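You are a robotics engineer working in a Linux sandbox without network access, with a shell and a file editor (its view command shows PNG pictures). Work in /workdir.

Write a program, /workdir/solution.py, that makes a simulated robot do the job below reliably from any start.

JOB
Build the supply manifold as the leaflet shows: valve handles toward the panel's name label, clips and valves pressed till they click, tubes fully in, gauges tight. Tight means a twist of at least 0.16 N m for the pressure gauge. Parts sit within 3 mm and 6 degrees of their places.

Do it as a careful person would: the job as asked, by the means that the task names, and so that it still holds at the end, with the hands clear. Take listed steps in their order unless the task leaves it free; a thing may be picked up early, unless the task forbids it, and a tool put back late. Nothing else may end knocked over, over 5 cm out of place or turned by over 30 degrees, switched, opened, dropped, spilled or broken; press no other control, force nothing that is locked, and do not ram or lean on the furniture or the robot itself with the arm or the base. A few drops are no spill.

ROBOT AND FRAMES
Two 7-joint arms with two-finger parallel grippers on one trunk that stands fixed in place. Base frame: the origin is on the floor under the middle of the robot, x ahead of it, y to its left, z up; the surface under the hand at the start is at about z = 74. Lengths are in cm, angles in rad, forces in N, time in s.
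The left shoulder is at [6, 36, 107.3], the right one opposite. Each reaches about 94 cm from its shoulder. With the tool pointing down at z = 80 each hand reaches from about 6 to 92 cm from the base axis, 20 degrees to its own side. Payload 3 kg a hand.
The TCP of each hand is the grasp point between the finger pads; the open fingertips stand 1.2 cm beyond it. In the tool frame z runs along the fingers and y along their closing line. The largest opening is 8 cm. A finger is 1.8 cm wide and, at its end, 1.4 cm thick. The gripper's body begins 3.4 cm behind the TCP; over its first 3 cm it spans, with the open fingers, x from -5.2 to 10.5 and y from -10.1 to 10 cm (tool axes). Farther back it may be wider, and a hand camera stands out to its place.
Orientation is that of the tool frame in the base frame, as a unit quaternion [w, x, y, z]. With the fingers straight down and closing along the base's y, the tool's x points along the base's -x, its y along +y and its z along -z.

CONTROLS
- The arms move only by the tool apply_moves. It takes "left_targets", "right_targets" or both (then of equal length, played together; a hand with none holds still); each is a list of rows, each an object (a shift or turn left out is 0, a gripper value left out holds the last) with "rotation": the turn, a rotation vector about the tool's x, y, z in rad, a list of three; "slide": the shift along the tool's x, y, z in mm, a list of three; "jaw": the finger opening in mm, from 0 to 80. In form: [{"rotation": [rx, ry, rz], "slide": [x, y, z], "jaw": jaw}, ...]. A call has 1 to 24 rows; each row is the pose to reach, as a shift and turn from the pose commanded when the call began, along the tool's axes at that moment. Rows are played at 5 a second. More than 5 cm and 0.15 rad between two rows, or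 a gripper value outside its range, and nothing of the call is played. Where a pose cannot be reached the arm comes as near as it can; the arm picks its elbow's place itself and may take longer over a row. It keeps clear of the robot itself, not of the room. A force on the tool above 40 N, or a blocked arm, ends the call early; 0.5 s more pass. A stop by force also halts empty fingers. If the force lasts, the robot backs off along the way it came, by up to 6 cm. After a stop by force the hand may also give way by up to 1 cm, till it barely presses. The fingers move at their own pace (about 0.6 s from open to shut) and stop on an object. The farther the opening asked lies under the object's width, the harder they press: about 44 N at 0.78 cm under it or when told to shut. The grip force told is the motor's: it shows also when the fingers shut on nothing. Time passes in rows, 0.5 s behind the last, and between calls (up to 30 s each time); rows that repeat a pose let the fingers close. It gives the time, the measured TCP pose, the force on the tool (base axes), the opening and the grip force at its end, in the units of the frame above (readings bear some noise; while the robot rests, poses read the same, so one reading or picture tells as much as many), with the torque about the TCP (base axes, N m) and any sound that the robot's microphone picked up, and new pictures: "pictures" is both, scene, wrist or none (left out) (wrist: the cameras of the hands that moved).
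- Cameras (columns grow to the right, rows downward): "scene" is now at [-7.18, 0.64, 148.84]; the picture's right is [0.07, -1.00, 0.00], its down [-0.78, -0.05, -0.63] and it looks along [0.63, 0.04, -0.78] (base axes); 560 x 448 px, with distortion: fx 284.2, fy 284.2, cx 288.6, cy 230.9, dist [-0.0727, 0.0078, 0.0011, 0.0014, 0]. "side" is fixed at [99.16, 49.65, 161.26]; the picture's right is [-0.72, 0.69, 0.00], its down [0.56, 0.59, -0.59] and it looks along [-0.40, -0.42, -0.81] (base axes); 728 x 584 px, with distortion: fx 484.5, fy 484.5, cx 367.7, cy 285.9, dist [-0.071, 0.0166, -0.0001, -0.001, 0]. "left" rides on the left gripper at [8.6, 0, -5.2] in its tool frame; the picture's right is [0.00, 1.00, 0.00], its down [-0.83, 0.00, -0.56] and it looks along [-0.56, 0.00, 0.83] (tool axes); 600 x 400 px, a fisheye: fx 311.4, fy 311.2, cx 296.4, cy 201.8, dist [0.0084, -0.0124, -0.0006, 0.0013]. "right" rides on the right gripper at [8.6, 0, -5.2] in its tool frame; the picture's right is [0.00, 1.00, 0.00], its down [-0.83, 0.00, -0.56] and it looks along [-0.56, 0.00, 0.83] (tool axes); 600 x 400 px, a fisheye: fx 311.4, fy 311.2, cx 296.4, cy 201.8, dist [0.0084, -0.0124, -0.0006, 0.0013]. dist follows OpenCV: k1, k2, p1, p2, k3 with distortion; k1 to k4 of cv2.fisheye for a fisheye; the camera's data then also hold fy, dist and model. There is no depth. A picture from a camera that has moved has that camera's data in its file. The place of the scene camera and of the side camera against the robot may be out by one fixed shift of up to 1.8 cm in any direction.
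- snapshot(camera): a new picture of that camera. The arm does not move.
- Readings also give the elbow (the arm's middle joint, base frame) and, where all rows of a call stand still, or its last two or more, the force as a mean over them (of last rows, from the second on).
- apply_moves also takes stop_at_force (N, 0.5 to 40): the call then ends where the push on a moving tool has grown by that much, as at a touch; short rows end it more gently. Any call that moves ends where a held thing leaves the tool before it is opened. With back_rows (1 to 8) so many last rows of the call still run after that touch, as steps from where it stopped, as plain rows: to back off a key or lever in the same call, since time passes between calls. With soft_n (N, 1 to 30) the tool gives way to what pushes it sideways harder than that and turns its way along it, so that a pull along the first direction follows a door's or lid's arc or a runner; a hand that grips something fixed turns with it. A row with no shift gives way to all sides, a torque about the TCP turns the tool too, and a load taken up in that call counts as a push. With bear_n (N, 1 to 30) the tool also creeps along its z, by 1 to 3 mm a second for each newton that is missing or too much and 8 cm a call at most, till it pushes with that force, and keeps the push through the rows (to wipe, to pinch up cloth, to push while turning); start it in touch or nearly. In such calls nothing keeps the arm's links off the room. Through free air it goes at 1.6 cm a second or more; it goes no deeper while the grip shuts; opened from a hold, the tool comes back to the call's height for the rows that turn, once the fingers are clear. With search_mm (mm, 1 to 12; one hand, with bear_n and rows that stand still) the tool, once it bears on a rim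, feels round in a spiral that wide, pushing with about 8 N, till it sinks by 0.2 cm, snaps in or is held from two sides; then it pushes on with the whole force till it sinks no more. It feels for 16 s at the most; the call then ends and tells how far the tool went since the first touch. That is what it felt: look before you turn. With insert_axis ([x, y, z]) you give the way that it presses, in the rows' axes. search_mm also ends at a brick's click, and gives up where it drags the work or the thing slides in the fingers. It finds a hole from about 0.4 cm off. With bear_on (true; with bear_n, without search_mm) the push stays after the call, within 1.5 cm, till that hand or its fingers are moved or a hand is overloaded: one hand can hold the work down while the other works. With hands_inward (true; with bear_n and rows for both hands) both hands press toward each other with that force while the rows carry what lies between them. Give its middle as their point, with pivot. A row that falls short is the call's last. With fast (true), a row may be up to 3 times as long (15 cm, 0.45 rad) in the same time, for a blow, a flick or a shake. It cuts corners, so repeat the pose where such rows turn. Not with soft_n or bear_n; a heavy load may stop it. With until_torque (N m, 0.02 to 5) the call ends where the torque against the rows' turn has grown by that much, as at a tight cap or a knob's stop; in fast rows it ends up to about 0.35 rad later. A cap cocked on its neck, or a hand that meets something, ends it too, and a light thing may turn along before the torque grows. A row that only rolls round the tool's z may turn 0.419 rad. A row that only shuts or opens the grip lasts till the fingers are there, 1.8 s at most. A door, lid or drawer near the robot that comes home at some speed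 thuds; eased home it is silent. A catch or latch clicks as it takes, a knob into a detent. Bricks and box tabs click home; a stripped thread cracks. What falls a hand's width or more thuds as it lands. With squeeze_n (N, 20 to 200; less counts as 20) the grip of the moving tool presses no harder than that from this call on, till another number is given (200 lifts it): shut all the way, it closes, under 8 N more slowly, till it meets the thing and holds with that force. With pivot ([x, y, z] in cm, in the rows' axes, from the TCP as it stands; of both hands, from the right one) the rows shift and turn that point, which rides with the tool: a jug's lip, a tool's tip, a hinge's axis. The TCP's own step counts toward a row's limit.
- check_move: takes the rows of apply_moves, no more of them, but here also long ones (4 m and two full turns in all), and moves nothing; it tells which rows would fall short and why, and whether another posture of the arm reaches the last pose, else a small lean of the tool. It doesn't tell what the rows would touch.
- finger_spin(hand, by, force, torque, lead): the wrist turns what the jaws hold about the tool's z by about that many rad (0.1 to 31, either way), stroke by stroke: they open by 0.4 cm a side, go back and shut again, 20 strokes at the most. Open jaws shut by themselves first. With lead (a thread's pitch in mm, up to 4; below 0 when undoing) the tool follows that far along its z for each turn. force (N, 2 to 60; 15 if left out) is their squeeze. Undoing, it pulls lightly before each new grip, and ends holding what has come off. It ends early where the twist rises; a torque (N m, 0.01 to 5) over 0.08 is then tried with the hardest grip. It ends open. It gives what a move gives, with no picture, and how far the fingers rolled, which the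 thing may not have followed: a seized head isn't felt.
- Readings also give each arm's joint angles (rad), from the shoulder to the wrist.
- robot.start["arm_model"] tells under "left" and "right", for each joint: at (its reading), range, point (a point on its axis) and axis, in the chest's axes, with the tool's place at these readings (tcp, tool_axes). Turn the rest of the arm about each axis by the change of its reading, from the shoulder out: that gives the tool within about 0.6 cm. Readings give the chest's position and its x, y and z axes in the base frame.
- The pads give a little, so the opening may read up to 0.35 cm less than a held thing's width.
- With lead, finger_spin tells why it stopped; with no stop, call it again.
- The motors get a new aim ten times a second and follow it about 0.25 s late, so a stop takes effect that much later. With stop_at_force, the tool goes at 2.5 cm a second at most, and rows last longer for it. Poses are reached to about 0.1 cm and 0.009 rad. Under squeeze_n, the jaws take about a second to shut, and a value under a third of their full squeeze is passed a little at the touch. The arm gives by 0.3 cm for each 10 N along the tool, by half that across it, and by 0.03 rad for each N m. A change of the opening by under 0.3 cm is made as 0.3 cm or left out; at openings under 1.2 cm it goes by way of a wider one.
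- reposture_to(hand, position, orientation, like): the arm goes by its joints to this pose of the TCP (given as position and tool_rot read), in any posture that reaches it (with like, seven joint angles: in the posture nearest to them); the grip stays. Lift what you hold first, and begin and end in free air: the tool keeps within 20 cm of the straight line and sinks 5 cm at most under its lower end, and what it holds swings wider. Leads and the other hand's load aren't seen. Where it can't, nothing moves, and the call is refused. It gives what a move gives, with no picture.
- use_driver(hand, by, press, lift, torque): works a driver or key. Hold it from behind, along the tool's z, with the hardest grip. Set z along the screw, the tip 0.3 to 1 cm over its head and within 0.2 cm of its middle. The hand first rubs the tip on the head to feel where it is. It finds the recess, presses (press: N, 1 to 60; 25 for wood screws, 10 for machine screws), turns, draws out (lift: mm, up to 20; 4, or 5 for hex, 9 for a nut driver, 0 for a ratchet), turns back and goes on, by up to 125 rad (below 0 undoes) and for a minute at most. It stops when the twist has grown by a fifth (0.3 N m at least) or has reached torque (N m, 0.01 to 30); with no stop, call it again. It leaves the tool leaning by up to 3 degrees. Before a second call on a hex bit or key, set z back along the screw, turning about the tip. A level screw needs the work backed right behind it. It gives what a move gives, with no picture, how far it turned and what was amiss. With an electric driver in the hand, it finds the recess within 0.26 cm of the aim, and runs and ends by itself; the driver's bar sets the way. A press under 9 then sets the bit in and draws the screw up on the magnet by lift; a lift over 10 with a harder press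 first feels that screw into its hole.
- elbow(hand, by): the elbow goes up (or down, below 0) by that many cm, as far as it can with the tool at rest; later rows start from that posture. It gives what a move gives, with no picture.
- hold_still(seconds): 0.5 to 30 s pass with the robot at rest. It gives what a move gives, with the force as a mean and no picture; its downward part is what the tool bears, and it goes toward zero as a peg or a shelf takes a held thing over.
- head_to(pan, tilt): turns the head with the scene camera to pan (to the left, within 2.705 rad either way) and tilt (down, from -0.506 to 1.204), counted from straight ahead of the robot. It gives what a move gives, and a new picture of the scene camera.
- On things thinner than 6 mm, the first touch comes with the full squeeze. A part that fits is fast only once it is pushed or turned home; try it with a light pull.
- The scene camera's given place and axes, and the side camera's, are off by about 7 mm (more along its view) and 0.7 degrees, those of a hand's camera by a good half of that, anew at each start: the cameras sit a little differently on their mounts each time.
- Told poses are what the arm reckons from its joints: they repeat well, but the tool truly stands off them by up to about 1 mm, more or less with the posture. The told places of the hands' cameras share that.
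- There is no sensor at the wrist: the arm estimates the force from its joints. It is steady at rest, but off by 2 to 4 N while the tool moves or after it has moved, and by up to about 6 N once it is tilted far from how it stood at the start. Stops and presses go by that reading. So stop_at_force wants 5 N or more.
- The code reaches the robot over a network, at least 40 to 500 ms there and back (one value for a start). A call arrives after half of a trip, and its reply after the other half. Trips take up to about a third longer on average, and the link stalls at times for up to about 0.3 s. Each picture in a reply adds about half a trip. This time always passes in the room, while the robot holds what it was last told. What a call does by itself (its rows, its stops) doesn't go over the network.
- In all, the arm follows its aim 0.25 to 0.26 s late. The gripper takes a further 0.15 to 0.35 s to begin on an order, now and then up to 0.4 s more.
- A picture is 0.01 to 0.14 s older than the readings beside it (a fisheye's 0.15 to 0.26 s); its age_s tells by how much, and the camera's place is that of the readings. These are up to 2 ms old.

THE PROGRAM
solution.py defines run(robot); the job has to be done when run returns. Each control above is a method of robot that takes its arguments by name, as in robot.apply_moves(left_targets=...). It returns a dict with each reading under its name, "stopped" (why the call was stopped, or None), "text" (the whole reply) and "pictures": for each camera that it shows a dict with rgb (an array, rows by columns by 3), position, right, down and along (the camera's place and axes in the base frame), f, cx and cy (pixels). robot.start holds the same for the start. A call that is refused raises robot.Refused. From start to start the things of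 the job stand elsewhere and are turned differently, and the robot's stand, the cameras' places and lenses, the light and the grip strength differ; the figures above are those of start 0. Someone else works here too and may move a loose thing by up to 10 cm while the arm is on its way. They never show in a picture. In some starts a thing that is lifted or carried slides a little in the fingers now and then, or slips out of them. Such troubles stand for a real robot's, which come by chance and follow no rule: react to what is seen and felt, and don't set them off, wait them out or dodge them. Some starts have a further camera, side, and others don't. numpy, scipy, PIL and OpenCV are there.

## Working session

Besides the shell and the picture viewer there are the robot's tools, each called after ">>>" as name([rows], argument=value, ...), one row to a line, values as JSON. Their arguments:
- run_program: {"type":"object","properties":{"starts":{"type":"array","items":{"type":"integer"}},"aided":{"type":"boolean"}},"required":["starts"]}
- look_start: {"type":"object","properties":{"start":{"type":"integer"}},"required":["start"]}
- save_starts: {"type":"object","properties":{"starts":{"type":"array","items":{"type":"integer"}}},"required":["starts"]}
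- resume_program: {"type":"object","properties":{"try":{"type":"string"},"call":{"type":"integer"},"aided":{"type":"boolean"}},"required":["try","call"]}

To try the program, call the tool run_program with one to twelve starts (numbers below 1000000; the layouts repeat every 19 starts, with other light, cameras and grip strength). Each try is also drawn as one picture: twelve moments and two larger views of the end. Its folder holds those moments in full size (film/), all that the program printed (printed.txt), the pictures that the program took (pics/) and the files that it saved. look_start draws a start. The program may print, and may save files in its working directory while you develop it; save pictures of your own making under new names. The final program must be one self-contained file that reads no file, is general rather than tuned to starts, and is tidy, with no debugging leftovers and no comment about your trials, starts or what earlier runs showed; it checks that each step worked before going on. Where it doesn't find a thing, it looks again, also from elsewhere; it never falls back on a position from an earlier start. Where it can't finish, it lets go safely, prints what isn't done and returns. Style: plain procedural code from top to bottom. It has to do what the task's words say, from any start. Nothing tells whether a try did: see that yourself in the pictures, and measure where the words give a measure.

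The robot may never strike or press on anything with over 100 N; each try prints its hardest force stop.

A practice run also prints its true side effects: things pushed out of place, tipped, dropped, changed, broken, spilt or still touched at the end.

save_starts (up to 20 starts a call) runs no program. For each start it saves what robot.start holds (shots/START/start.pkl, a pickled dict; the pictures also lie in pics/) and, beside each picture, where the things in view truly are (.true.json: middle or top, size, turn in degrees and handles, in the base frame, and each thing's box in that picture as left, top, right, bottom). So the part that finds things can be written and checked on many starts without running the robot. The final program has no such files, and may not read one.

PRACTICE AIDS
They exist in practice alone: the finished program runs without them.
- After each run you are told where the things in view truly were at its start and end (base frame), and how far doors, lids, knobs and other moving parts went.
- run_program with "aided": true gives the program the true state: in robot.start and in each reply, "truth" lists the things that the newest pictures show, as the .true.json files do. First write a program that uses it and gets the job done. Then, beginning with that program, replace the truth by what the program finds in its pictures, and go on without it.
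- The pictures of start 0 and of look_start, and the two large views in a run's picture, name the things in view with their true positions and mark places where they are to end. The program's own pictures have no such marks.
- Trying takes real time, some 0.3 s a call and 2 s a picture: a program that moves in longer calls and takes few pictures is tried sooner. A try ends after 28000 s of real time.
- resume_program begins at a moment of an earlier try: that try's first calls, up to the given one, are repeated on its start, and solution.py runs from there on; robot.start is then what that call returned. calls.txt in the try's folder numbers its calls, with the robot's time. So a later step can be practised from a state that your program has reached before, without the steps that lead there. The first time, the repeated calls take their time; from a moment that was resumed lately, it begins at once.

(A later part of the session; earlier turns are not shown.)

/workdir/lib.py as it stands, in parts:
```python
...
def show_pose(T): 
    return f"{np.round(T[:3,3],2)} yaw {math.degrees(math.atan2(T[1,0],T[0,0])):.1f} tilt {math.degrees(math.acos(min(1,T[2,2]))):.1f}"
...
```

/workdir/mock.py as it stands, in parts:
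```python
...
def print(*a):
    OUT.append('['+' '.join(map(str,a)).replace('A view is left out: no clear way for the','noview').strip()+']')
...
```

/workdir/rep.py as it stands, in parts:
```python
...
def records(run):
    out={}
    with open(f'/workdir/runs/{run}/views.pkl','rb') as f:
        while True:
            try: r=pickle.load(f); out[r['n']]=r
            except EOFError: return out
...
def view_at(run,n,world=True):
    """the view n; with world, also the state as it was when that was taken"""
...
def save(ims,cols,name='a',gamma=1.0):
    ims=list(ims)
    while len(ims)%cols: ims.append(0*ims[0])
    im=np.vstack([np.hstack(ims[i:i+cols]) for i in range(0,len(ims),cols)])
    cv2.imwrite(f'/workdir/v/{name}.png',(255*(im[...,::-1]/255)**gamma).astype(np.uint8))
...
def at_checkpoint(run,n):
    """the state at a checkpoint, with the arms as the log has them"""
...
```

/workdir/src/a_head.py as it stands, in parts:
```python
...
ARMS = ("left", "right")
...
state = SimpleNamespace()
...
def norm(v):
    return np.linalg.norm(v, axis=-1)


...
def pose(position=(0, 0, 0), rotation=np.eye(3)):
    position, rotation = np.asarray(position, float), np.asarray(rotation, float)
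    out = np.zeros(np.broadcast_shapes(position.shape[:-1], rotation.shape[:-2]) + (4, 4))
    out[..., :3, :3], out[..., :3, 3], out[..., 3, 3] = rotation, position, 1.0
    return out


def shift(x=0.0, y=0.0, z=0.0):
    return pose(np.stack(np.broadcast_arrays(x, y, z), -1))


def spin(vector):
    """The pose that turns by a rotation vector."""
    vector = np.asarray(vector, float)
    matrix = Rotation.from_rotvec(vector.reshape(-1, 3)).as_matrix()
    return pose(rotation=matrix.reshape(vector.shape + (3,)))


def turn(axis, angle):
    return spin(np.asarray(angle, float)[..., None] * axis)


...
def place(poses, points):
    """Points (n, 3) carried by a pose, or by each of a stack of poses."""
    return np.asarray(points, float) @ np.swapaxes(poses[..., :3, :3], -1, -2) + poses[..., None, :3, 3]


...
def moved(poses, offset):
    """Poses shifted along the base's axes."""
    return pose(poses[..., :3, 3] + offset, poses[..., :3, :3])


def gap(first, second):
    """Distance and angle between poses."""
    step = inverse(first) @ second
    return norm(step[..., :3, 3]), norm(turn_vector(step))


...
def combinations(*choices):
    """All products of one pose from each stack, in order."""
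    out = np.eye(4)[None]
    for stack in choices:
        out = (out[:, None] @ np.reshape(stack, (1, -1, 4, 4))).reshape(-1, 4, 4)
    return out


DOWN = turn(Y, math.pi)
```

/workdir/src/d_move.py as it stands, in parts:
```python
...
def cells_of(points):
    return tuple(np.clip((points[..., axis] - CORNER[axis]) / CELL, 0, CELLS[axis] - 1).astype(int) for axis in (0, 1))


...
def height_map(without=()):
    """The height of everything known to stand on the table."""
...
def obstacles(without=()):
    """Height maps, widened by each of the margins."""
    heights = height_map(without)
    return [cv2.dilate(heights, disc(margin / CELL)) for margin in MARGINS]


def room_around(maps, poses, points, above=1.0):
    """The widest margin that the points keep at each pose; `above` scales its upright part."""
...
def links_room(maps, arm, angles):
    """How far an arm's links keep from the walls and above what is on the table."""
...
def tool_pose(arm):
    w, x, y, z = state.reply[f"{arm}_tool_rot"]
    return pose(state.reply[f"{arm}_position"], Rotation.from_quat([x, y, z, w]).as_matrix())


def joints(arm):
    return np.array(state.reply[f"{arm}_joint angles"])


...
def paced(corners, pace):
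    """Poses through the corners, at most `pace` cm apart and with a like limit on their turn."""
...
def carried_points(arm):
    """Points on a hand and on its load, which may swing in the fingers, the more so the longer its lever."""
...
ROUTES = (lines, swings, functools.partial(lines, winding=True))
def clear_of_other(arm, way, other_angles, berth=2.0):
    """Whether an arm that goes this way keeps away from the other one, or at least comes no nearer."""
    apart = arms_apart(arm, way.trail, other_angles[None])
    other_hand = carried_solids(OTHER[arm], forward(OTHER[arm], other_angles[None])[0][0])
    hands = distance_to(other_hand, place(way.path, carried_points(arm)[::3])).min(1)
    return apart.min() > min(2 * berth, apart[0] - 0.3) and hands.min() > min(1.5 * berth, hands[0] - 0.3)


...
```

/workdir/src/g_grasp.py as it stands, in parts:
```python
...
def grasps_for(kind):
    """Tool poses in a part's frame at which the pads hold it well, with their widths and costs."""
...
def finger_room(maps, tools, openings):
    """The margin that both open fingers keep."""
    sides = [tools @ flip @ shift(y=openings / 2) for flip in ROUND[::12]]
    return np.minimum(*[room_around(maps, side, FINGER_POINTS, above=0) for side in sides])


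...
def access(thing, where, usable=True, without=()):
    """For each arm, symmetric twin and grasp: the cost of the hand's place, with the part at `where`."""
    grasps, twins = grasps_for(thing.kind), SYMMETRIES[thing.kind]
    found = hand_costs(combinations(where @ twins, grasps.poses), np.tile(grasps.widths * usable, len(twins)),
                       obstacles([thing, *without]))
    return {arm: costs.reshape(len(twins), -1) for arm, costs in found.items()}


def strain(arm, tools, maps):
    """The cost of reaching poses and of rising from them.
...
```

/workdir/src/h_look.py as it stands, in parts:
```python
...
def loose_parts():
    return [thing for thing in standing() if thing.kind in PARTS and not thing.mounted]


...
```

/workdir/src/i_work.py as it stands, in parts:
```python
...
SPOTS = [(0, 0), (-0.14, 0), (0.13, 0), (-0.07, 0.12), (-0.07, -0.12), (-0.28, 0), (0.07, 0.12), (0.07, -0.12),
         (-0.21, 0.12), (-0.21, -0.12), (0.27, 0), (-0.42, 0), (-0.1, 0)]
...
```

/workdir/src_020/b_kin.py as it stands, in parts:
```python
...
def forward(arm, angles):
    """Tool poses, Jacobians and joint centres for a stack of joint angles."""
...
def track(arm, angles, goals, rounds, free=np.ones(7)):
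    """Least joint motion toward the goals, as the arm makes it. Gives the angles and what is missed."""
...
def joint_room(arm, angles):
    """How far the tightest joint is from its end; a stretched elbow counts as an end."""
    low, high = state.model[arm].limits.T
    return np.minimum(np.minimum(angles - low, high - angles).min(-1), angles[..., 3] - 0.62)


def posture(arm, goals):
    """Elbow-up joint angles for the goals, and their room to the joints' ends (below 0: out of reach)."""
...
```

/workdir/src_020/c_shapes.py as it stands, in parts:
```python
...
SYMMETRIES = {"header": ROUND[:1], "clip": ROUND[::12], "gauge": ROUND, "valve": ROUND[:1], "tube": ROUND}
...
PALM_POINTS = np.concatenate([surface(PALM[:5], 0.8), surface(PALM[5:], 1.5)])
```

```bash
cd /workdir && cp -r src src_021
grep -n '^!!\|^plan_step\|^== check\|^handover\|^mount\|^set_down' runs/021_start414/log.txt | cut -c1-300 | tail -60 | head -34
```

```text
1271:== checkpoint 793
1272:plan_step: 18.4s cost 20.1 valve at [ 36.11 -41.57  75.14] r[ 68.6 -72.5  79.1] right w4.03 grasp [ 0.7  -0.64  0.9 ] r[ -0. -90.  -0.] lean 8 way ('[-0.17 -0.3   3.41] r[-76.4 132.3  20.5]', 1.8) mounting True goal [54.54 -9.56 83.29] r[  0.   -0.  174.8]
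1276:!! travel: no clear way for the right hand
1277:!! pick: no clear way for the right hand
1278:!! advance: no clear way for the right hand
1279:== checkpoint 796
1280:plan_step: 19.4s cost 20.2 valve at [ 36.11 -41.57  75.14] r[ 68.6 -72.5  79.1] right w4.03 grasp [ 0.7  -0.64  0.9 ] r[-127.3   -0.   127.3] lean 8 way ('[-0.17 -0.3   3.41] r[-76.4 132.3  20.5]', 1.6) mounting True goal [54.54 -9.56 83.29] r[  0.   -0.  174.8]
1283:!! travel: no clear way for the right hand
1284:!! pick: no clear way for the right hand
1285:!! advance: no clear way for the right hand
1286:== checkpoint 798
1287:plan_step: 18.9s cost 22.6 valve at [ 36.11 -41.57  75.14] r[ 68.6 -72.5  79.1] right w4.03 grasp [ 0.7  -0.64  0.9 ] r[ -0. -90.  -0.] lean 8 way ('[-0.17 -0.3   3.41] r[-76.4 132.3  20.5]', 1.8) mounting True goal [54.54 -9.56 83.29] r[  0.   -0.  174.8]
1290:!! travel: no clear way for the right hand
1291:!! pick: no clear way for the right hand
1292:!! advance: no clear way for the right hand
1293:== checkpoint 800
1294:plan_step: 19.4s cost 22.7 valve at [ 36.11 -41.57  75.14] r[ 68.6 -72.5  79.1] right w4.03 grasp [ 0.7  -0.64  0.9 ] r[-127.3   -0.   127.3] lean 8 way ('[-0.17 -0.3   3.41] r[-76.4 132.3  20.5]', 1.6) mounting True goal [54.54 -9.56 83.29] r[  0.   -0.  174.8]
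1297:!! travel: no clear way for the right hand
1298:!! pick: no clear way for the right hand
1299:!! advance: no clear way for the right hand
1300:== checkpoint 802
1301:plan_step: 18.9s cost 25.1 valve at [ 36.11 -41.57  75.14] r[ 68.6 -72.5  79.1] right w4.03 grasp [ 0.7  -0.64  0.9 ] r[ -0. -90.  -0.] lean 8 way ('[-0.17 -0.3   3.41] r[-76.4 132.3  20.5]', 1.8) mounting True goal [54.54 -9.56 83.29] r[  0.   -0.  174.8]
1304:!! travel: no clear way for the right hand
1305:!! pick: no clear way for the right hand
1306:!! advance: no clear way for the right hand
1307:== checkpoint 804
1308:plan_step: 16.8s cost 25.2 valve at [ 36.11 -41.57  75.14] r[ 68.6 -72.5  79.1] right w4.03 grasp [ 0.7  -0.64  0.9 ] r[-127.3   -0.   127.3] lean 8 way ('[-0.17 -0.3   3.41] r[-76.4 132.3  20.5]', 1.6) mounting True goal [54.54 -9.56 83.29] r[  0.   -0.  174.8]
1311:!! travel: no clear way for the right hand
1312:!! pick: no clear way for the right hand
1313:!! advance: no clear way for the right hand
1314:== checkpoint 806
1315:plan_step: 17.5s cost 27.6 valve at [ 36.11 -41.57  75.14] r[ 68.6 -72.5  79.1] right w4.03 grasp [ 0.7  -0.64  0.9 ] r[ -0. -90.  -0.] lean 8 way ('[-0.17 -0.3   3.41] r[-76.4 132.3  20.5]', 1.8) mounting True goal [54.54 -9.56 83.29] r[  0.   -0.  174.8]
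1318:!! travel: no clear way for the right hand
1319:!! pick: no clear way for the right hand
```

```bash
cd /workdir && grep -n '^!!\|^plan_step\|^== check\|^handover\|^mount\|^set_down\|^search' runs/021_start411/log.txt | cut -c1-300 | tail -75 | head -40
```

```text
1039:plan_step: 1.2s cost 6.3 valve at [ 46.58 -29.59  75.97] r[ -65.5  -80.3 -115.3] right w2.60 grasp [ 0.59  0.34 -2.08] r[  93.9   25.2 -122.4] lean 24 way ('[-0.  -0.   2.2] r[-166.3   68.9    0. ]', 3.2) mounting True goal [59.85  3.25 83.31] r[ -0.1   0.  178.9]
1053:handover right [56.24 12.57 92.22] r[ -51.3  -53.9 -107.6] take [-0.  -0.   2.2] r[-166.3   68.9    0. ] 2.598922581937206 3.179452
1101:mount: DONE valve off seat [0. 0. 0.] r[0. 0. 0.] in panel [ 2.41 -3.8   9.27] r[0. 0. 0.] t=1568.0
1102:== checkpoint 689
1103:plan_step: 14.2s cost 9.5 valve at [ 60.08 -43.17  75.21] r[ 35.2 -83.3   2.7] right w5.92 grasp [ 0.68  0.18 -0.  ] r[ 75.7 -58.1 -58.1] lean 6 way ('[-0.25 -0.25  2.51] r[-58.  140.   15.5]', 1.3) mounting True goal [65.27  3.15 83.32] r[ -0.   -0.  178.9]
1117:handover right [56.24 12.57 92.22] r[ -55.9  -16.  -106.9] take [-0.25 -0.25  2.51] r[-58.  140.   15.5] 2.598922581937206 1.3245642
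1173:mount: DONE valve off seat [0. 0. 0.] r[0. 0. 0.] in panel [-3.04 -3.8   9.27] r[0. 0. 0.] t=1666.0
1174:== checkpoint 734
1175:plan_step: 14.9s cost 10.7 tube at [ 58.57 -23.88  78.64] r[ -0.2  -0.4 172.8] right w1.58 grasp [0.  0.  2.2] r[166.3  68.9  -0. ] lean 0 way None mounting False goal [51.   20.5  77.75] r[ 0.   0.  82.8]
1201:set_down: DONE
1202:== checkpoint 753
1203:plan_step: 9.8s cost 11.1 tube at [ 65.57 -23.91  78.64] r[ -0.1  -0.3 172.8] right w1.58 grasp [-0.05 -0.18  0.68] r[-134.8 -103.5  -17.8] lean 15 way None mounting False goal [66.   19.   77.75] r[-0.  -0.  -7.2]
1229:set_down: DONE
1230:== checkpoint 772
1231:plan_step: 1.3s cost 8.8 valve at [ 66.96 -14.73  75.71] r[ 77.4 -27.5  76. ] right w2.60 grasp [0.18 0.11 3.01] r[  35.2 -131.2   14.6] lean 30 way None mounting False goal [ 64.5  -20.    77.85] r[  0.   0. 135.]
1249:!! travel: the right hand did not get to its aim (stopped in row 10 (right hand): the held thing left the tool; the commanded pose is now the measured one)
1250:!! set_down: the right hand did not get to its aim (stopped in row 10 (right hand): the held thing left the tool; the commanded pose is now the measured one)
1251:!! advance: the right hand did not get to its aim (stopped in row 10 (right hand): the held thing left the tool; the commanded pose is now the measured one)
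1274:search: lacking {}
1275:== checkpoint 804
1294:plan_step: 0.5s cost inf
1306:search: lacking {}
1307:!! next_pick: found no valve that can be taken
1308:!! advance: found no valve that can be taken
1309:== checkpoint 822
1330:!! travel: no clear way for the right hand
1336:plan_step: 0.4s cost inf
1351:search: lacking {}
1352:!! next_pick: found no valve that can be taken
1353:!! advance: found no valve that can be taken
1354:== checkpoint 848
1363:plan_step: 0.4s cost inf
1378:search: lacking {}
1379:!! next_pick: found no valve that can be taken
1380:!! advance: found no valve that can be taken
1381:== checkpoint 863
1396:plan_step: 0.5s cost inf
1410:search: lacking {}
1411:!! next_pick: found no valve that can be taken
1412:!! advance: found no valve that can be taken
```

```bash
cd /workdir && export OMP_NUM_THREADS=1 OPENBLAS_NUM_THREADS=1 && sed -n 1255,1280p runs/021_start414/log.txt | cut -c1-330; cat > t38.py <<'EOF'
from rep import *
np.set_printoptions(suppress=True,precision=2,linewidth=200)
at_checkpoint('021_start414',793); state.failed=[]
step=[s for s in state.steps if not s.part][0]
c=[t for t in loose_parts() if (t.kind,t.colour)==(step.kind,step.colour)]; print([show_pose(t.pose) for t in c]); print(state.front,state.right,state.left)
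for t in c:
    a=access(t,t.pose); print({k:(v.min(),np.isfinite(v).sum()) for k,v in a.items()})
t=c[0] if c[0].pose[0,3]<40 else c[1]
grasp=moved(spin(np.radians([0,-90,0])),[0.7,-0.64,0.9]); above=t.pose@grasp@shift(z=-4); arm='right'
maps=obstacles()
print('now',tool_pose(arm)[:3,3],joints(arm),'other',tool_pose('left')[:3,3])
for goal in (moved(above,10*Z),moved(above,6*Z),above,t.pose@grasp):
    angles,room=posture(arm,goal[None]); points=carried_points(arm); print(goal[:3,3],angles,room,links_room(maps,arm,angles),room_around(maps,goal[None],points))
    for route in ROUTES:
        ways=list(route(arm,goal,angles[0])); print('  ',len(ways))
        for way in ways[:3]:
            fine, links = paced(way.path, 1.2), links_room(maps, arm, way.trail)
            aside = np.min([norm(fine[:, :2, 3] - end[:2, 3]) + gap(fine, end)[1] * 10 for end in way.path[[0, -1]]], 0)
            print('     ',round(way.path[:,2,3].max()),links.min().round(1),links[0].round(1),np.nonzero(room_around(maps, fine, points) < np.minimum(aside - 0.2, 2))[0][:9],clear_of_other(arm,way,joints('left')))
EOF
python3 t38.py
```

```text
  #783 1562.4 apply r 8r [ 10.3  -0.  -38.7] 0.0 j-1 {'stop_at_force': 14.2} -> p=[48.95, -35.43, 85.67] F=[-1.4, -1.0, 0.8] M=[0.15, -0.05, -0.05] o=1.58 g=36.3 q=[0.44, 0.17, -0.38, 2.47, -0.09, 0.74, -0.41] ap=44 | 
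  #784 look right pic 785
fit_held: tube sup 0.75 moved in tool [-0.1   0.04  0.06] r[-0.1  0.1  0. ] now [ 48.93 -35.39  82.6 ] r[ -0.    0.1 -14.3] T[err [-0.1   0.08  0.08] dyaw 75 tilt 0/0 z 82.7]
pick: DONE
  #785 1564.1 repos r  {'position': [48.95, -35.43, 85.67], 'orientation': [-0.13, -0.26, 0.96, -0.04], 'like': [0.04, 0.16, 0.0, 2.47, -0.18, 0.75, -0.34]} -> p=[48.96, -35.46, 85.64] F=[-1.3, -1.0, 1.4] M=[0.2, -0.06, -0.17] o=1.58 g=35.9 q=[0.1, 0.16, -0.06, 2.47, -0.17, 0.75, -0.35] ap=46 | 
  #786 1568.2 apply r 17r [ -95.   157.5 -215.1] 1.2 j-1  -> p=[53.49, -14.31, 104.02] F=[-1.7, 0.1, 1.1] M=[0.07, -0.33, -0.06] o=1.58 g=36.3 q=[0.34, -0.01, 0.14, 2.16, -0.21, 1.06, -1.14] ap=29 | 
  #787 1572.1 apply r 17r [-226.2  -76.1  152.8] 1.16 j-1  -> p=[58.0, 6.05, 84.75] F=[0.1, -0.3, 1.0] M=[-0.05, 0.0, -0.04] o=1.58 g=36.0 q=[0.5, 0.62, 0.21, 1.84, -0.59, 0.61, -1.75] ap=18 | 
  #788 look right pic 789
fit_held: tube sup 0.65 moved in tool [-0.02 -0.03 -0.01] r[-0.3 -0.1 -0.1] now [57.97  6.03 81.69] r[ -0.2  -0.1 -59.2] T[err [-0.16  0.    0.08] dyaw -105 tilt 0/0 z 81.8]
  #789 1573.8 apply r 5r [-7.2  0.5 28.5] 0.0 j-1  -> p=[58.04, 5.98, 81.87] F=[-0.7, -1.2, 2.1] M=[0.14, -0.16, 0.19] o=1.58 g=35.8 q=[0.52, 0.68, 0.19, 1.82, -0.62, 0.57, -1.72] ap=19 | 
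  #790 1575.4 apply r 5r [-3.  -0.2 10.6] 0.01 j-1 {'stop_at_force': 7} -> p=[58.03, 6.01, 80.78] F=[-1.7, -0.6, 0.3] M=[0.13, -0.22, 0.06] o=1.58 g=36.2 q=[0.52, 0.7, 0.18, 1.82, -0.63, 0.55, -1.7] ap=19 | 
  #791 1577.2 apply r 5r [0. 0. 0.] 0.0 j25.0  -> p=[58.05, 6.0, 80.77] F=[-1.54, -0.77, 0.34] M=[0.13, -0.21, 0.07] o=2.48 g=0.0 q=[0.52, 0.7, 0.18, 1.82, -0.63, 0.55, -1.7] ap=19 | 
  #792 1579.0 apply r 6r [  0.  -0. -40.] 0.0 j-1  -> p=[57.08, 6.19, 84.62] F=[-1.8, 0.9, 1.8] M=[0.0, -0.12, -0.07] o=2.48 g=0.0 q=[0.51, 0.61, 0.22, 1.86, -0.6, 0.6, -1.72] ap=17 | 
  #793 look right pic 794
astray: t0.73/65 | [0.07 0.   0.03] r[-0.2 -0.   0. ]
set_down: DONE
== checkpoint 793
plan_step: 18.4s cost 20.1 valve at [ 36.11 -41.57  75.14] r[ 68.6 -72.5  79.1] right w4.03 grasp [ 0.7  -0.64  0.9 ] r[ -0. -90.  -0.] lean 8 way ('[-0.17 -0.3   3.41] r[-76.4 132.3  20.5]', 1.8) mounting True goal [54.54 -9.56 83.29] r[  0.   -0.  174.8]
  #794 1600.8 apply r 13r [ 33.8 142.1 -82.5] 1.44 j-1  -> p=[54.55, -7.93, 93.28] F=[-0.9, 0.0, 2.2] M=[0.05, -0.15, -0.05] o=2.48 g=0.0 q=[0.5, 0.21, 0.05, 2.21, -0.3, 0.7, -0.66] ap=26 | 
  #795 1604.0 apply r 13r [151.   -6.  -72.3] 1.45 j-1  -> p=[51.97, -22.03, 102.07] F=[-1.2, -0.6, 1.2] M=[0.23, -0.08, 0.06] o=2.48 g=0.1 q=[0.37, -0.13, -0.08, 2.36, -0.01, 0.92, 0.3] ap=37 | 
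  #796 1605.0 apply r 2r [-0.3  0.3  0.7] 0.01 j-1  -> p=[51.98, -21.96, 101.95] F=[-1.1, -0.9, 1.1] M=[0.2, -0.13, 0.07] o=2.48 g=0.1 q=[0.37, -0.14, -0.07, 2.37, -0.01, 0.91, 0.31] ap=37 | 
!! travel: no clear way for the right hand
!! pick: no clear way for the right hand
!! advance: no clear way for the right hand
== checkpoint 796
plan_step: 19.4s cost 20.2 valve at [ 36.11 -41.57  75.14] r[ 68.6 -72.5  79.1] right w4.03 grasp [ 0.7  -0.64  0.9 ] r[-127.3   -0.   127.3] lean 8 way ('[-0.17 -0.3   3.41] r[-76.4 132.3  20.5]', 1.6) mounting True goal [54.54 -9.56 83.29] r[  0.   -0.  174.8]
['[ 36.11 -41.57  75.14] yaw 179.6 tilt 89.2', '[ 36.12 -35.13  75.08] yaw -177.5 tilt 89.5']
31.0 -77.0 63.0
{'left': (inf, 0), 'right': (6.243569842896588, 8)}
{'left': (inf, 0), 'right': (inf, 0)}
now [57.08  6.19 84.62] [ 0.51  0.61  0.22  1.86 -0.6   0.6  -1.72] other [ 37.    36.05 109.98]
[ 36.16 -42.4   89.89] [[-0.21 -0.43  0.    3.1   0.08  0.34 -1.94]] [-0.06] [22.29] [2.]
   0
   64
      91 7.1 12.3 [ 0 10 11 12 13 14 15 16 17] True
      96 10.3 12.3 [11 12 13 14 17 18 19 20 21] True
      92 8.7 12.3 [14 15 16 17 19 20 21 22 23] True
   0
[ 36.16 -42.4   85.89] [[-0.18 -0.22  0.    3.09  0.18  0.14 -2.01]] [-0.06] [18.29] [2.]
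   0
   64
      87 3.6 12.3 [ 0  1  4  5  6  7  8  9 10] True
      91 7.1 12.3 [ 0 10 11 12 13 14 15 16 17] True
      89 5.2 12.3 [13 14 15 16 17 18 19 20 21] True
   0
[ 36.16 -42.4   79.89] [[-0.31  0.12  0.    3.04 -0.27 -0.16 -1.7 ]] [-0.] [12.29] [1.]
   0
   8
      85 -2.2 12.3 [0 1 2 3 4 5 6 7 8] True
      89 -0.6 12.3 [13 14 15 16 17 18 19 20 21] True
      93 1.0 12.3 [17 18 19 20 21 22 23 24 25] True
   0
[ 36.72 -42.41  75.93] [[-0.26  0.34  0.    2.98 -0.12 -0.31 -1.8 ]] [0.06] [8.23] [0.]
   3
      85 -1.6 12.3 [0 1 2 3 4 5 6 7 8] True
      85 -3.3 12.3 [0 1 2 3 4 5 6 7 8] True
      85 3.6 12.3 [0 1 2 3 4 5 6 7 8] True
   8
      85 -5.4 12.3 [0 1 2 3 4 5 6 7 8] True
      89 -3.8 12.3 [ 9 10 11 12 13 14 15 16 17] True
      93 -2.3 12.3 [17 18 19 20 21 22 23 24 25] True
   0
```

```bash
cd /workdir && export OMP_NUM_THREADS=1 OPENBLAS_NUM_THREADS=1 && sed -n 1240,1296p runs/021_start411/log.txt | cut -c1-250 | grep -v 'repos\|look' ; cat > t39.py <<'EOF'
from rep import *
np.set_printoptions(suppress=True,precision=2,linewidth=200)
run='021_start411'
at_checkpoint(run,822); state.failed=[]
c=[t for t in loose_parts() if t.kind=='valve'][0]; print(c.pose,c.support)
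h=height_map([c]); r,cc=cells_of(c.pose[:3,3]); sub=h[r-90:r+90,cc-90:cc+90]
im=cv2.applyColorMap(np.uint8(np.clip((sub-74)*14,0,255)),cv2.COLORMAP_TURBO)[...,::-1].copy()
a,b=cells_of(place(c.pose,c.points)); im[a-r+90,b-cc+90]=255
R=records(run); ns=[n for n in R if 785<n<803]; print(ns)
save([cv2.resize(im[::-1,::-1],(600,400),interpolation=cv2.INTER_NEAREST)]+[view_at(run,n).rgb for n in ns[:3]],2)
EOF
python3 t39.py
```

```text
astray: t0.53/23 v0.52/62 | [-0.09  0.02 -0.02] r[ 2.6 -2.8  1.7]
  #780 1785.3 apply r 10r [-0.5 -0.2 41. ] 0.07 j-1 {'stop_at_force': 9} -> p=[68.09, -17.39, 76.81] F=[-0.1, 1.8, -2.4] M=[-0.12, -0.18, 0.17] o=3.47 g=0.1 q=[0.2, 0.81, -0.02, 1.69, 0.76, 0.87, -2.46] ap=46 | 
  #781 1787.6 apply r 5r [0. 0. 0.] 0.0 j0.0  -> p=[68.1, -17.4, 76.83] F=[-0.08, 1.69, -2.3] M=[-0.09, -0.21, 0.15] o=2.57 g=35.8 q=[0.2, 0.81, -0.02, 1.69, 0.76, 0.87, -2.46] ap=46 | 
  #782 1789.5 apply r 5r [0. 0. 0.] 0.0 j0.0  -> p=[68.1, -17.4, 76.83] F=[-0.06, 1.7, -2.25] M=[-0.09, -0.22, 0.15] o=2.57 g=35.9 q=[0.2, 0.81, -0.02, 1.69, 0.76, 0.87, -2.46] ap=46 | 
  #783 1792.2 apply r 8r [-20.1  -4.5 -34.3] 0.0 j-1 {'stop_at_force': 16.4} -> p=[68.08, -17.37, 80.87] F=[0.6, 2.3, -3.9] M=[0.07, 0.0, 0.15] o=2.57 g=36.1 q=[0.2, 0.72, -0.02, 1.72, 0.73, 0.91, -2.42] ap=45 | 
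fit_held: valve sup 0.67 moved in tool [ 0.06  0.03 -0.02] r[ 0.8 -1.  -0.7] now [ 66.85 -14.84  79.94] r[ 78.9 -30.1  78.2] T?
pick: DONE
  #785 1795.5 apply r 12r [ -60.3    6.1 -106.9] 0.84 j-1  -> p=[66.82, -18.19, 93.06] F=[-0.2, -1.6, -0.7] M=[0.16, -0.01, 0.06] o=0.0 g=28.0 q=[0.53, 0.48, -0.26, 1.78, 0.03, 1.0, -1.92] ap=38 | heard: thud / stopped in row 10 (right hand): the hel
!! travel: the right hand did not get to its aim (stopped in row 10 (right hand): the held thing left the tool; the commanded pose is now the measured one)
!! set_down: the right hand did not get to its aim (stopped in row 10 (right hand): the held thing left the tool; the commanded pose is now the measured one)
!! advance: the right hand did not get to its aim (stopped in row 10 (right hand): the held thing left the tool; the commanded pose is now the measured one)
  #786 1797.4 apply r 5r [0. 0. 0.] 0.0 j0.0  -> p=[66.82, -18.18, 93.03] F=[0.06, -1.52, -0.52] M=[0.12, -0.01, 0.1] o=0.0 g=28.0 q=[0.53, 0.48, -0.26, 1.78, 0.03, 1.0, -1.92] ap=38 | 
  #787 1801.1 apply r 14r [-44.8   1.2 -17.2] 1.6 j-1  -> p=[64.23, -14.44, 94.55] F=[-0.9, -1.1, -1.5] M=[0.07, -0.13, -0.02] o=0.0 g=28.3 q=[0.78, 0.42, -0.46, 1.87, 0.21, 0.96, -0.38] ap=35 | 
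  #788 1804.9 apply r 14r [  2.1  46.  -14.1] 1.6 j-1  -> p=[61.46, -10.72, 95.98] F=[1.1, 1.1, -1.1] M=[-0.21, -0.08, -0.15] o=0.0 g=28.4 q=[1.04, 0.39, -0.68, 1.94, 0.36, 0.93, 1.18] ap=32 | 
  #792 1811.4 apply r 9r [-33.7 -61.3  -1.7] 1.0 j-1  -> p=[58.1, -16.93, 95.97] F=[1.1, -0.6, -1.3] M=[0.04, 0.09, -0.15] o=0.0 g=28.3 q=[0.27, 0.18, 0.07, 2.14, 0.01, 0.87, 0.34] ap=38 | 
  #794 1814.9 apply r 10r [-34.7 -61.   -2.1] 1.01 j-1  -> p=[61.6, -23.02, 95.98] F=[0.7, 1.1, -1.5] M=[-0.19, 0.12, -0.08] o=0.0 g=28.3 q=[0.13, 0.22, 0.11, 2.08, -0.08, 0.88, -0.72] ap=43 | 
  #796 1818.2 apply r 9r [-32.7 -61.5  -1.3] 1.0 j-1  -> p=[68.53, -23.54, 95.94] F=[1.9, 0.1, 0.9] M=[-0.03, 0.18, -0.02] o=0.0 g=28.1 q=[0.02, 0.39, 0.21, 1.85, -0.16, 0.92, -1.7] ap=45 | 
  #798 1821.7 apply r 10r [-33.4 -61.8  -2.1] 1.0 j-1  -> p=[72.74, -17.94, 96.05] F=[2.0, 0.1, 1.2] M=[-0.07, 0.17, -0.03] o=0.0 g=28.0 q=[-0.05, 0.55, 0.38, 1.63, -0.26, 0.96, -2.58] ap=44 | 
  #801 1827.9 apply r 14r [-27.9  -1.2 -27.3] 1.58 j-1  -> p=[69.91, -17.44, 98.63] F=[1.2, -0.3, 1.7] M=[-0.15, 0.05, 0.03] o=0.0 g=28.1 q=[0.43, 0.59, -0.21, 1.42, 0.16, 1.37, -1.25] ap=39 | 
  #802 1831.3 apply r 13r [ -1.1  32.8 -18.5] 1.46 j-1  -> p=[67.09, -16.85, 101.18] F=[0.0, 2.5, -2.1] M=[-0.19, -0.1, 0.16] o=0.0 g=27.2 q=[0.5, 0.73, -0.37, 1.14, 0.32, 1.81, 0.15] ap=38 | 
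fit_panel: sup 0.85/788 moved [ 0.13 -0.07  0.04] r[ 0.1 -0.   0.1]
astray: t0.96/54 t0.74/205 t0.97/64 | [0.13 0.03 0.  ] r[ 0.1 -0.1  0. ] [-0.06 -0.02 -0.01] r[-0.2  0.1 -0. ] [0.14 0.07 0.01] r[-0.2 -0.4 -0. ]
astray: v0.62/257 | [ 0.    0.   -0.01] r[0.2 0.2 0. ]
search: lacking {}
== checkpoint 804
  #805 1839.3 apply r 14r [-94.1  -7.5  29.9] 1.6 j-1  -> p=[73.88, -17.64, 94.06] F=[-0.2, -0.3, -1.2] M=[-0.17, 0.02, 0.04] o=0.0 g=28.6 q=[0.1, 0.72, 0.23, 1.34, -0.14, 1.26, -1.24] ap=44 | 
  #806 1842.8 apply r 13r [  5.1 -69.8  71.4] 1.42 j-1  -> p=[79.74, -18.25, 85.91] F=[1.1, 0.0, -0.3] M=[0.12, 0.03, 0.01] o=0.0 g=28.5 q=[-0.04, 0.88, 0.38, 1.38, -0.47, 0.83, -2.48] ap=47 | 
astray: v0.71/106 | [-0.14 -0.01 -0.09] r[1.  1.8 0.6]
handle_offset: -0.009 views [808]  T?
  #808 1845.1 apply r 4r [-32.    0.7  -2.1] 0.3 j-1  -> p=[76.54, -17.82, 85.66] F=[1.3, -1.3, 1.0] M=[0.22, 0.12, 0.02] o=0.0 g=28.6 q=[0.08, 0.71, 0.17, 1.74, -0.78, 0.37, -2.1] ap=47 | 
astray: v0.68/216 | [ 0.03 -0.01 -0.01] r[-0.3  0.1  0. ]
handle_offset: -0.020 views [808, 810]  T?
  #810 1851.0 apply r 21r [ 22.1  20.3 -15.3] 2.42 j-1  -> p=[77.55, -20.01, 87.99] F=[1.4, 0.2, -0.6] M=[-0.06, -0.02, 0.02] o=0.0 g=28.2 q=[0.2, 0.71, 0.02, 1.57, 0.06, 0.7, -0.42] ap=45 | 
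  #811 1856.1 apply r 21r [  9.7 -24.4  27.6] 2.39 j-1  -> p=[78.48, -22.35, 85.11] F=[-0.4, 1.7, 0.0] M=[-0.26, -0.21, 0.11] o=0.0 g=28.4 q=[0.13, 0.81, -0.04, 1.48, 0.84, 0.86, 1.26] ap=47 | 
astray: v0.66/327 | [0.04 0.01 0.  ] r[ 0.4 -0.  -0.3]
handle_offset: -0.022 views [808, 810, 813]  T?
  #813 1859.3 apply r 8r [  9.9 -28.9   6.2] 0.76 j-1  -> p=[75.84, -20.74, 85.21] F=[2.2, -1.4, 0.9] M=[-0.03, 0.12, 0.13] o=0.0 g=28.2 q=[0.3, 0.68, -0.04, 1.79, 1.18, 0.25, 1.68] ap=43 | 
astray: v0.67/439 | [ 0.01  0.01 -0.01] r[ 0.3  0.1 -0.1]
handle_offset: -0.025 views [808, 810, 813, 815]  T?
plan_step: 0.5s cost inf
  #815 1864.5 apply r 15r [ 98.9 -74.5 -62.2] 1.59 j-1  -> p=[75.17, -11.99, 95.96] F=[1.8, -1.4, 0.3] M=[0.13, 0.07, -0.03] o=0.0 g=27.9 q=[0.46, 0.7, -0.19, 1.33, 0.18, 1.14, 1.23] ap=38 | 
[[ -0.28  -0.94  -0.17  79.2 ]
 [  0.07   0.15  -0.99 -18.19]
 [  0.96  -0.29   0.02  75.23]
 [  0.     0.     0.     1.  ]] 0.6118672069757578
[792, 794, 796, 798, 801]
```

View /workdir/v/a.png

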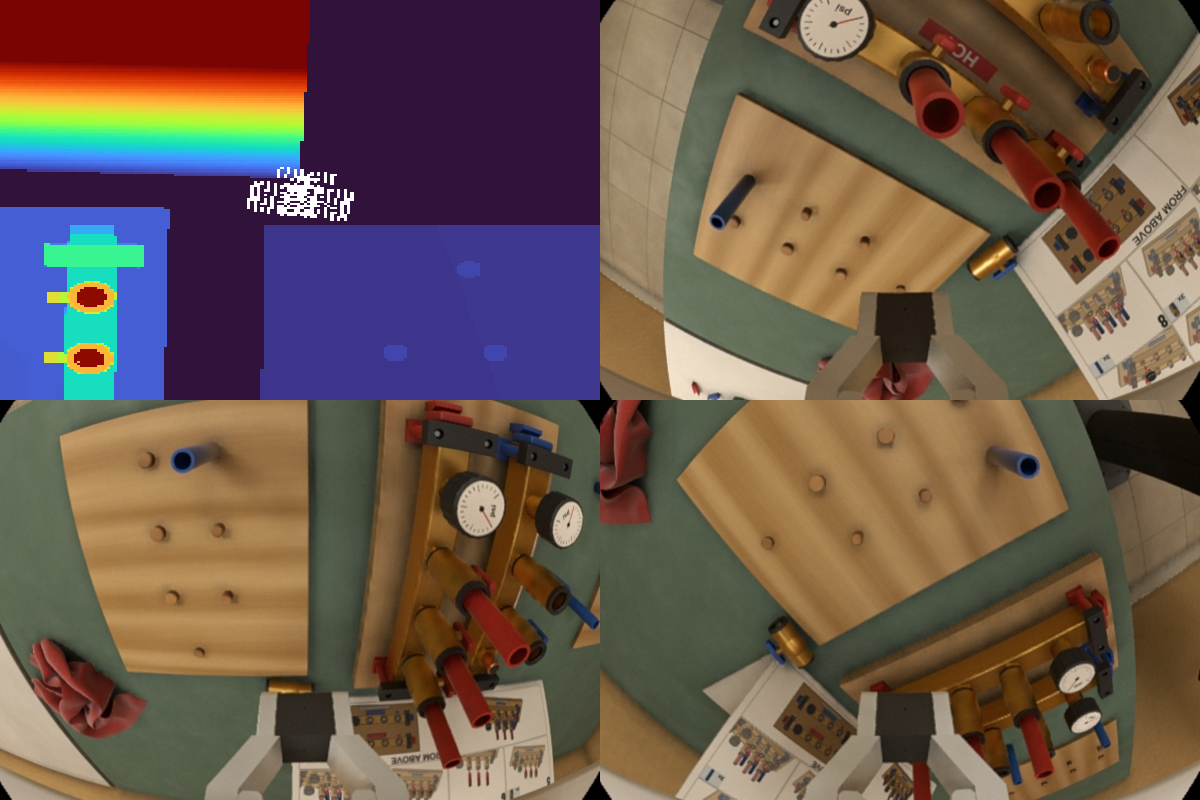

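```bash
cd /workdir && export OMP_NUM_THREADS=1 OPENBLAS_NUM_THREADS=1 && grep -n '^   valve\|^plan_step.*valve\|^!! adv' runs/021_start414/log.txt | cut -c1-200 | head -22; cat > t40.py <<'EOF'
from rep import *
np.set_printoptions(suppress=True,precision=2,linewidth=200)
at_checkpoint('021_start414',793); arm='right'; print(state.model[arm].limits.T, state.model[arm].points)
for z in (76,80,86,92):
  for yaw in (0,1.57):
    goal=(shift(36,-42,z)@turn(Z,yaw)@DOWN)[None]
    a,r=posture(arm,goal); print(z,yaw,a[0],r)
    if yaw: continue
    for j5 in (-1.5,-1.0,-0.5,0.5,1.0,1.5):
        b=a.copy()
        for s in np.linspace(0,1,6)[1:]:
            b[:,4]=j5*s; b,m=track(arm,b,goal,6,free=np.array([1,1,1,1,0,1,1.0]))
        print('     ',b[0],m,joint_room(arm,b),forward(arm,b)[2][0,3])
EOF
python3 t40.py
```

```text
88:   valve red [39.35 33.13 76.28] r[ 29.6 -86.2  25.2] 0.70
89:   valve blue [ 45.78 -41.89  76.22] r[-20.7  91.4  51.4] 0.70
90:   valve red [68.41 25.5  75.38] r[-68.1 -70.2 -67.2] 0.68
91:   valve red [38.11 21.83 76.26] r[ 64.6  64.7 -39.4] 0.66
92:   valve blue [ 36.1  -41.53  75.26] r[ 72.8 -67.1  73.5] 0.61
93:   valve blue [ 36.14 -35.1   75.21] r[-60.1 -78.2 -78.3] 0.52
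555:plan_step: 2.1s cost 7.1 valve at [38.13 21.82 76.24] r[-42.  -88.9 -68.8] left w2.60 grasp [ 0.48  0.13 -2.99] r[  5.9 -44.7  14.2] lean 45 way ('[-0.  -0.   2.2] r[-166.3   68.9    0. ]', 3.8) m
615:plan_step: 2.0s cost 10.0 valve at [39.33 33.08 76.14] r[-25.6  86.5  29.2] right w2.60 grasp [-0.48  0.13 -3.29] r[ 63.5  -8.4 153.3] lean 47 way ('[-0.   0.   2.2] r[-68.9 166.3   0. ]', 3.9) mo
620:!! advance: no clear way for the right hand
647:plan_step: 1.2s cost 7.6 valve at [39.33 33.08 76.14] r[-25.6  86.5  29.2] left w2.60 grasp [-0.65  0.18 -2.62] r[ 13.7 104.3 -10.5] lean 19 way ('[-0.  -0.   2.2] r[-166.3   68.9    0. ]', 1.9) m
661:!! advance: the left hand did not get to its aim (stopped in row 5 (left hand): the held thing left the tool; the commanded pose is now the measured one)
703:plan_step: 1.5s cost 7.6 valve at [39.11 32.43 76.13] r[-23.9  86.6  29.2] right w2.60 grasp [-0.7  0.  -2.8] r[ 0. 90.  0.] lean 3 way ('[-0.   0.   2.2] r[-68.9 166.3   0. ]', 2.9) mounting True
773:!! advance: the valve does not click, so it has to be turned over
775:plan_step: 1.1s cost 5.9 valve at [ 53.78 -18.31  83.26] r[179.4  -8.6  -0.8] left w2.60 grasp [ 0.   0.  -2.2] r[  0.  -0. -45.] lean 1 way ('[-0.  -0.   2.2] r[-166.3   68.9    0. ]', 3.0) mount
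843:plan_step: 3.5s cost 9.8 valve at [68.47 25.48 75.3 ] r[-67.7 -67.9 -67.2] left w5.92 grasp [ 0.68  0.18 -0.  ] r[ 75.7 -58.1 -58.1] lean 17 way ('[-0.13 -0.08  3.06] r[-161.1  -43.2  -43.2]', 1.3
1091:plan_step: 1.5s cost 7.6 valve at [ 45.76 -41.88  76.1 ] r[-21.3  91.1  50.2] right w2.60 grasp [-0.68  0.18 -2.8 ] r[ 11.8  89.4 -11.8] lean 4 way ('[-0.  -0.   2.2] r[-166.3   68.9    0. ]', 3.
1157:!! advance: the valve does not click, so it has to be turned over
1159:plan_step: 0.8s cost 5.7 valve at [49.26 -9.11 83.22] r[178.9  -6.7   1. ] left w2.60 grasp [ 0.  -0.  -2.2] r[  -0.   -0. -135.] lean 1 way ('[-0.  -0.   2.2] r[-166.3   68.9    0. ]', 3.3) moun
1272:plan_step: 18.4s cost 20.1 valve at [ 36.11 -41.57  75.14] r[ 68.6 -72.5  79.1] right w4.03 grasp [ 0.7  -0.64  0.9 ] r[ -0. -90.  -0.] lean 8 way ('[-0.17 -0.3   3.41] r[-76.4 132.3  20.5]', 1.8
1278:!! advance: no clear way for the right hand
1280:plan_step: 19.4s cost 20.2 valve at [ 36.11 -41.57  75.14] r[ 68.6 -72.5  79.1] right w4.03 grasp [ 0.7  -0.64  0.9 ] r[-127.3   -0.   127.3] lean 8 way ('[-0.17 -0.3   3.41] r[-76.4 132.3  20.5]
1285:!! advance: no clear way for the right hand
[[-2.86 -1.73 -2.86  0.1  -2.86 -0.58 -3.65]
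 [ 2.86  1.73  2.86  3.04  2.86  3.12  2.08]] [[  6.01 -35.98 107.32]
 [  6.01 -35.98 107.32]
 [ -8.71 -34.48 135.24]
 [ -1.41 -34.54 139.09]
 [ 33.15 -36.24 120.52]
 [ 33.15 -36.24 120.52]
 [ 41.94 -36.77 109.82]]
76 0 [-0.2   0.27  0.    2.95  0.   -0.07 -0.2 ] [0.09]
      [-1.32  0.45  0.76  2.78 -1.5   0.31  0.89] [0.] [0.26] [ 16.37 -53.14 133.1 ]
      [-0.39  0.29 -0.05  2.86 -1.   -0.02  0.56] [0.] [0.18] [ 21.64 -42.84 135.16]
      [-0.22  0.28 -0.11  2.92 -0.5  -0.06  0.17] [0.] [0.11] [ 21.94 -40.44 135.48]
      [-0.18  0.28  0.11  2.92  0.5  -0.06 -0.57] [0.] [0.11] [ 22.43 -38.   135.48]
      [-0.01  0.29  0.05  2.86  1.   -0.02 -0.96] [0.] [0.18] [ 23.07 -35.67 135.16]
      [ 0.92  0.45 -0.76  2.78  1.5   0.31 -1.29] [0.] [0.26] [ 22.18 -24.12 133.1 ]
76 1.57 [-0.2   0.27  0.    2.95  0.   -0.07 -1.77] [0.09]
80 0 [-0.2   0.07  0.    2.99 -0.    0.08 -0.2 ] [0.05]
      [-1.93  0.76  1.32  2.85 -1.5   0.74  0.77] [0.] [0.19] [  5.21 -60.6  128.76]
      [-1.48  0.21  1.01  2.91 -1.    0.21  0.51] [0.] [0.13] [ 13.98 -46.29 137.26]
      [-0.91  0.09  0.56  2.97 -0.5   0.11  0.15] [0.] [0.07] [ 15.59 -41.09 138.12]
      [ 0.51  0.09 -0.56  2.97  0.5   0.11 -0.55] [0.] [0.07] [ 16.82 -34.95 138.12]
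      [ 1.08  0.21 -1.01  2.91  1.    0.21 -0.9 ] [0.] [0.13] [ 17.34 -29.53 137.26]
      [ 1.54  0.76 -1.32  2.85  1.5   0.74 -1.17] [0.] [0.19] [ 14.77 -12.94 128.75]
80 1.57 [-0.2   0.07  0.    2.99 -0.    0.08 -1.77] [0.05]
86 0 [-0.2  -0.23  0.    3.02 -0.    0.35 -0.2 ] [0.02]
      [ 0.97 -1.33 -1.56  2.89 -1.5   1.34  0.71] [0.] [0.15] [ -4.47 -65.93 115.01]
      [ 0.81 -0.51 -1.29  2.94 -1.    0.6   0.47] [0.] [0.09] [  2.49 -51.3  135.94]
      [ 0.38 -0.28 -0.74  3.   -0.5   0.39  0.14] [0.] [0.04] [  5.53 -42.15 139.38]
      [-0.78 -0.28  0.74  3.    0.5   0.39 -0.53] [0.] [0.04] [  7.95 -30.09 139.38]
      [-1.21 -0.51  1.29  2.94  1.    0.6  -0.87] [0.] [0.09] [  8.67 -20.47 135.94]
      [-1.37 -1.33  1.56  2.89  1.5   1.34 -1.11] [0.] [0.15] [  7.9   -4.29 114.99]
86 1.57 [-0.2  -0.23  0.    3.02 -0.    0.35 -1.77] [0.02]
92 0 [-0.2  -0.48  0.    3.   -0.    0.62 -0.2 ] [0.04]
      [ 1.05 -1.91 -1.4   2.86 -1.5   1.94  0.75] [0.] [-0.18] [ -2.04 -66.3   98.26]
      [ 0.74 -0.89 -1.14  2.92 -1.    0.99  0.5 ] [0.] [0.12] [ -5.47 -56.51 129.97]
      [ 0.29 -0.55 -0.62  2.98 -0.5   0.69  0.15] [0.] [0.06] [ -2.95 -43.7  137.76]
      [-0.69 -0.55  0.62  2.98  0.5   0.69 -0.54] [0.] [0.06] [  0.73 -25.39 137.76]
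      [-1.13 -0.89  1.14  2.92  1.    0.99 -0.89] [0.] [0.12] [  3.34 -12.6  129.96]
      [-1.45 -1.91  1.4   2.86  1.5   1.94 -1.15] [0.] [-0.18] [10.29 -4.9  98.25]
92 1.57 [-0.2  -0.48  0.    3.   -0.    0.62 -1.77] [0.04]
```

```bash
cd /workdir && export OMP_NUM_THREADS=1 OPENBLAS_NUM_THREADS=1 && cat > why.py <<'EOF'
from rep import *
np.set_printoptions(suppress=True,precision=2,linewidth=200)
def why(t,rows=14):
    g=grasps_for(t.kind); tw=SYMMETRIES[t.kind]; T=combinations(t.pose@tw,g.poses); W=np.tile(g.widths,len(tw)); maps=obstacles([t])
    lean=np.arccos(np.clip(-T[:,2,2],-1,1)); ok=(lean<1.2)&(np.abs(T[:,2,1])<0.7); T,W,lean=T[ok],W[ok],lean[ok]
    f=np.min([finger_room(maps,T@shift(z=-b),W+0.9) for b in (0,2,4)],0); p=np.min([room_around(maps,T@shift(z=-b),PALM_POINTS) for b in (0,2,4)],0)
    print(t.kind,show_pose(t.pose),'n',len(T),'finger ok',(f>0).sum(),'palm ok',(p>0).sum(),'both',((f>0)&(p>0)).sum())
    m=np.nonzero((f>0)&(p>0))[0]
    if len(m):
        cols=[W[m],f[m],p[m],np.degrees(lean[m]),T[m,2,1],T[m,0,2],T[m,1,2]]
        for arm in ARMS:
            a,r=posture(arm,T[m]); cols+=[r,np.min([posture(arm,T[m]@shift(z=-4))[1],posture(arm,moved(T[m],4*Z))[1]],0),links_room(maps,arm,a),strain(arm,T[m],maps)]
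        A=np.stack(cols,1); A=A[np.argsort(-np.maximum(A[:,8],A[:,12]))]
        print('   w f p lean yz zx zy | room room4 links strain (left, right)'); print(A[:rows])
if __name__=='__main__':
    at_checkpoint(sys.argv[1],int(sys.argv[2])); state.failed=[]
    for t in loose_parts():
        if t.kind==sys.argv[3]: why(t)
EOF
python3 why.py 021_start414 793 valve; python3 why.py 021_start411 822 valve
```

```text
valve [ 36.11 -41.57  75.14] yaw 179.6 tilt 89.2 n 798 finger ok 18 palm ok 330 both 18
   w f p lean yz zx zy | room room4 links strain (left, right)
[[ 3.95  0.6   2.    8.1  -0.14  0.14 -0.   -1.    0.06  8.45   inf  0.04 -0.03  8.49   inf]
 [ 3.95  0.6   2.    8.1   0.14  0.14 -0.   -1.    0.06  8.46   inf  0.04 -0.03  8.49   inf]
 [ 3.95  0.6   2.    8.1   0.14  0.14 -0.   -1.   -1.   10.59   inf  0.08  0.02 10.79  5.55]
 [ 3.95  0.6   2.    8.1  -0.14  0.14 -0.   -1.   -1.   10.59   inf  0.08  0.02 10.79  5.55]
 [ 3.95  0.6   2.    8.1   0.14  0.14 -0.   -1.   -1.   10.49   inf  0.07  0.01  9.89  5.64]
 [ 3.95  0.6   2.    8.1  -0.14  0.14 -0.   -1.   -1.   10.49   inf  0.07  0.01  9.89  5.64]
 [ 2.6   2.    2.    8.1   0.14  0.14 -0.   -1.   -1.   10.54   inf  0.06  0.   10.7   5.75]
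 [ 2.6   2.    2.    8.1  -0.14  0.14 -0.   -1.   -1.   10.53   inf  0.06  0.   10.7   5.75]
 [ 4.03  0.3   2.    8.1   0.14  0.14 -0.   -1.   -1.   10.32   inf  0.06 -0.    9.8   5.81]
 [ 4.03  0.3   2.    8.1  -0.14  0.14 -0.   -1.   -1.   10.32   inf  0.06 -0.    9.8   5.81]
 [ 4.03  0.3   2.    8.1   0.14  0.14 -0.   -1.   -1.    9.73   inf  0.05 -0.01  9.77   inf]
 [ 4.03  0.3   2.    8.1   0.14  0.14 -0.   -1.   -1.    9.73   inf  0.05 -0.01  9.77   inf]
 [ 4.03  0.3   2.    8.1  -0.14  0.14 -0.   -1.   -1.    9.72   inf  0.05 -0.01  9.77   inf]
 [ 4.03  0.3   2.    8.1  -0.14  0.14 -0.   -1.   -1.    9.72   inf  0.05 -0.01  9.77   inf]]
valve [ 36.12 -35.13  75.08] yaw -177.5 tilt 89.5 n 1122 finger ok 0 palm ok 262 both 0
valve [ 79.2  -18.19  75.23] yaw 166.2 tilt 88.7 n 790 finger ok 34 palm ok 62 both 4
   w f p lean yz zx zy | room room4 links strain (left, right)
[[ 5.92  0.3   0.3  16.95 -0.02  0.28 -0.07 -1.   -1.   -5.58   inf  0.75  0.84  8.56  0.11]
 [ 5.92  0.3   0.3  16.95 -0.02  0.28 -0.07 -1.   -1.   -5.58   inf  0.75  0.84  8.56  0.11]
 [ 2.6   2.    0.3  13.17  0.23 -0.23  0.02 -1.   -1.   -2.75   inf  0.17  0.08  0.2    inf]
 [ 2.6   2.    0.3  13.17 -0.23 -0.23  0.02 -1.   -1.   -2.75   inf  0.17  0.08  0.2    inf]]
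```

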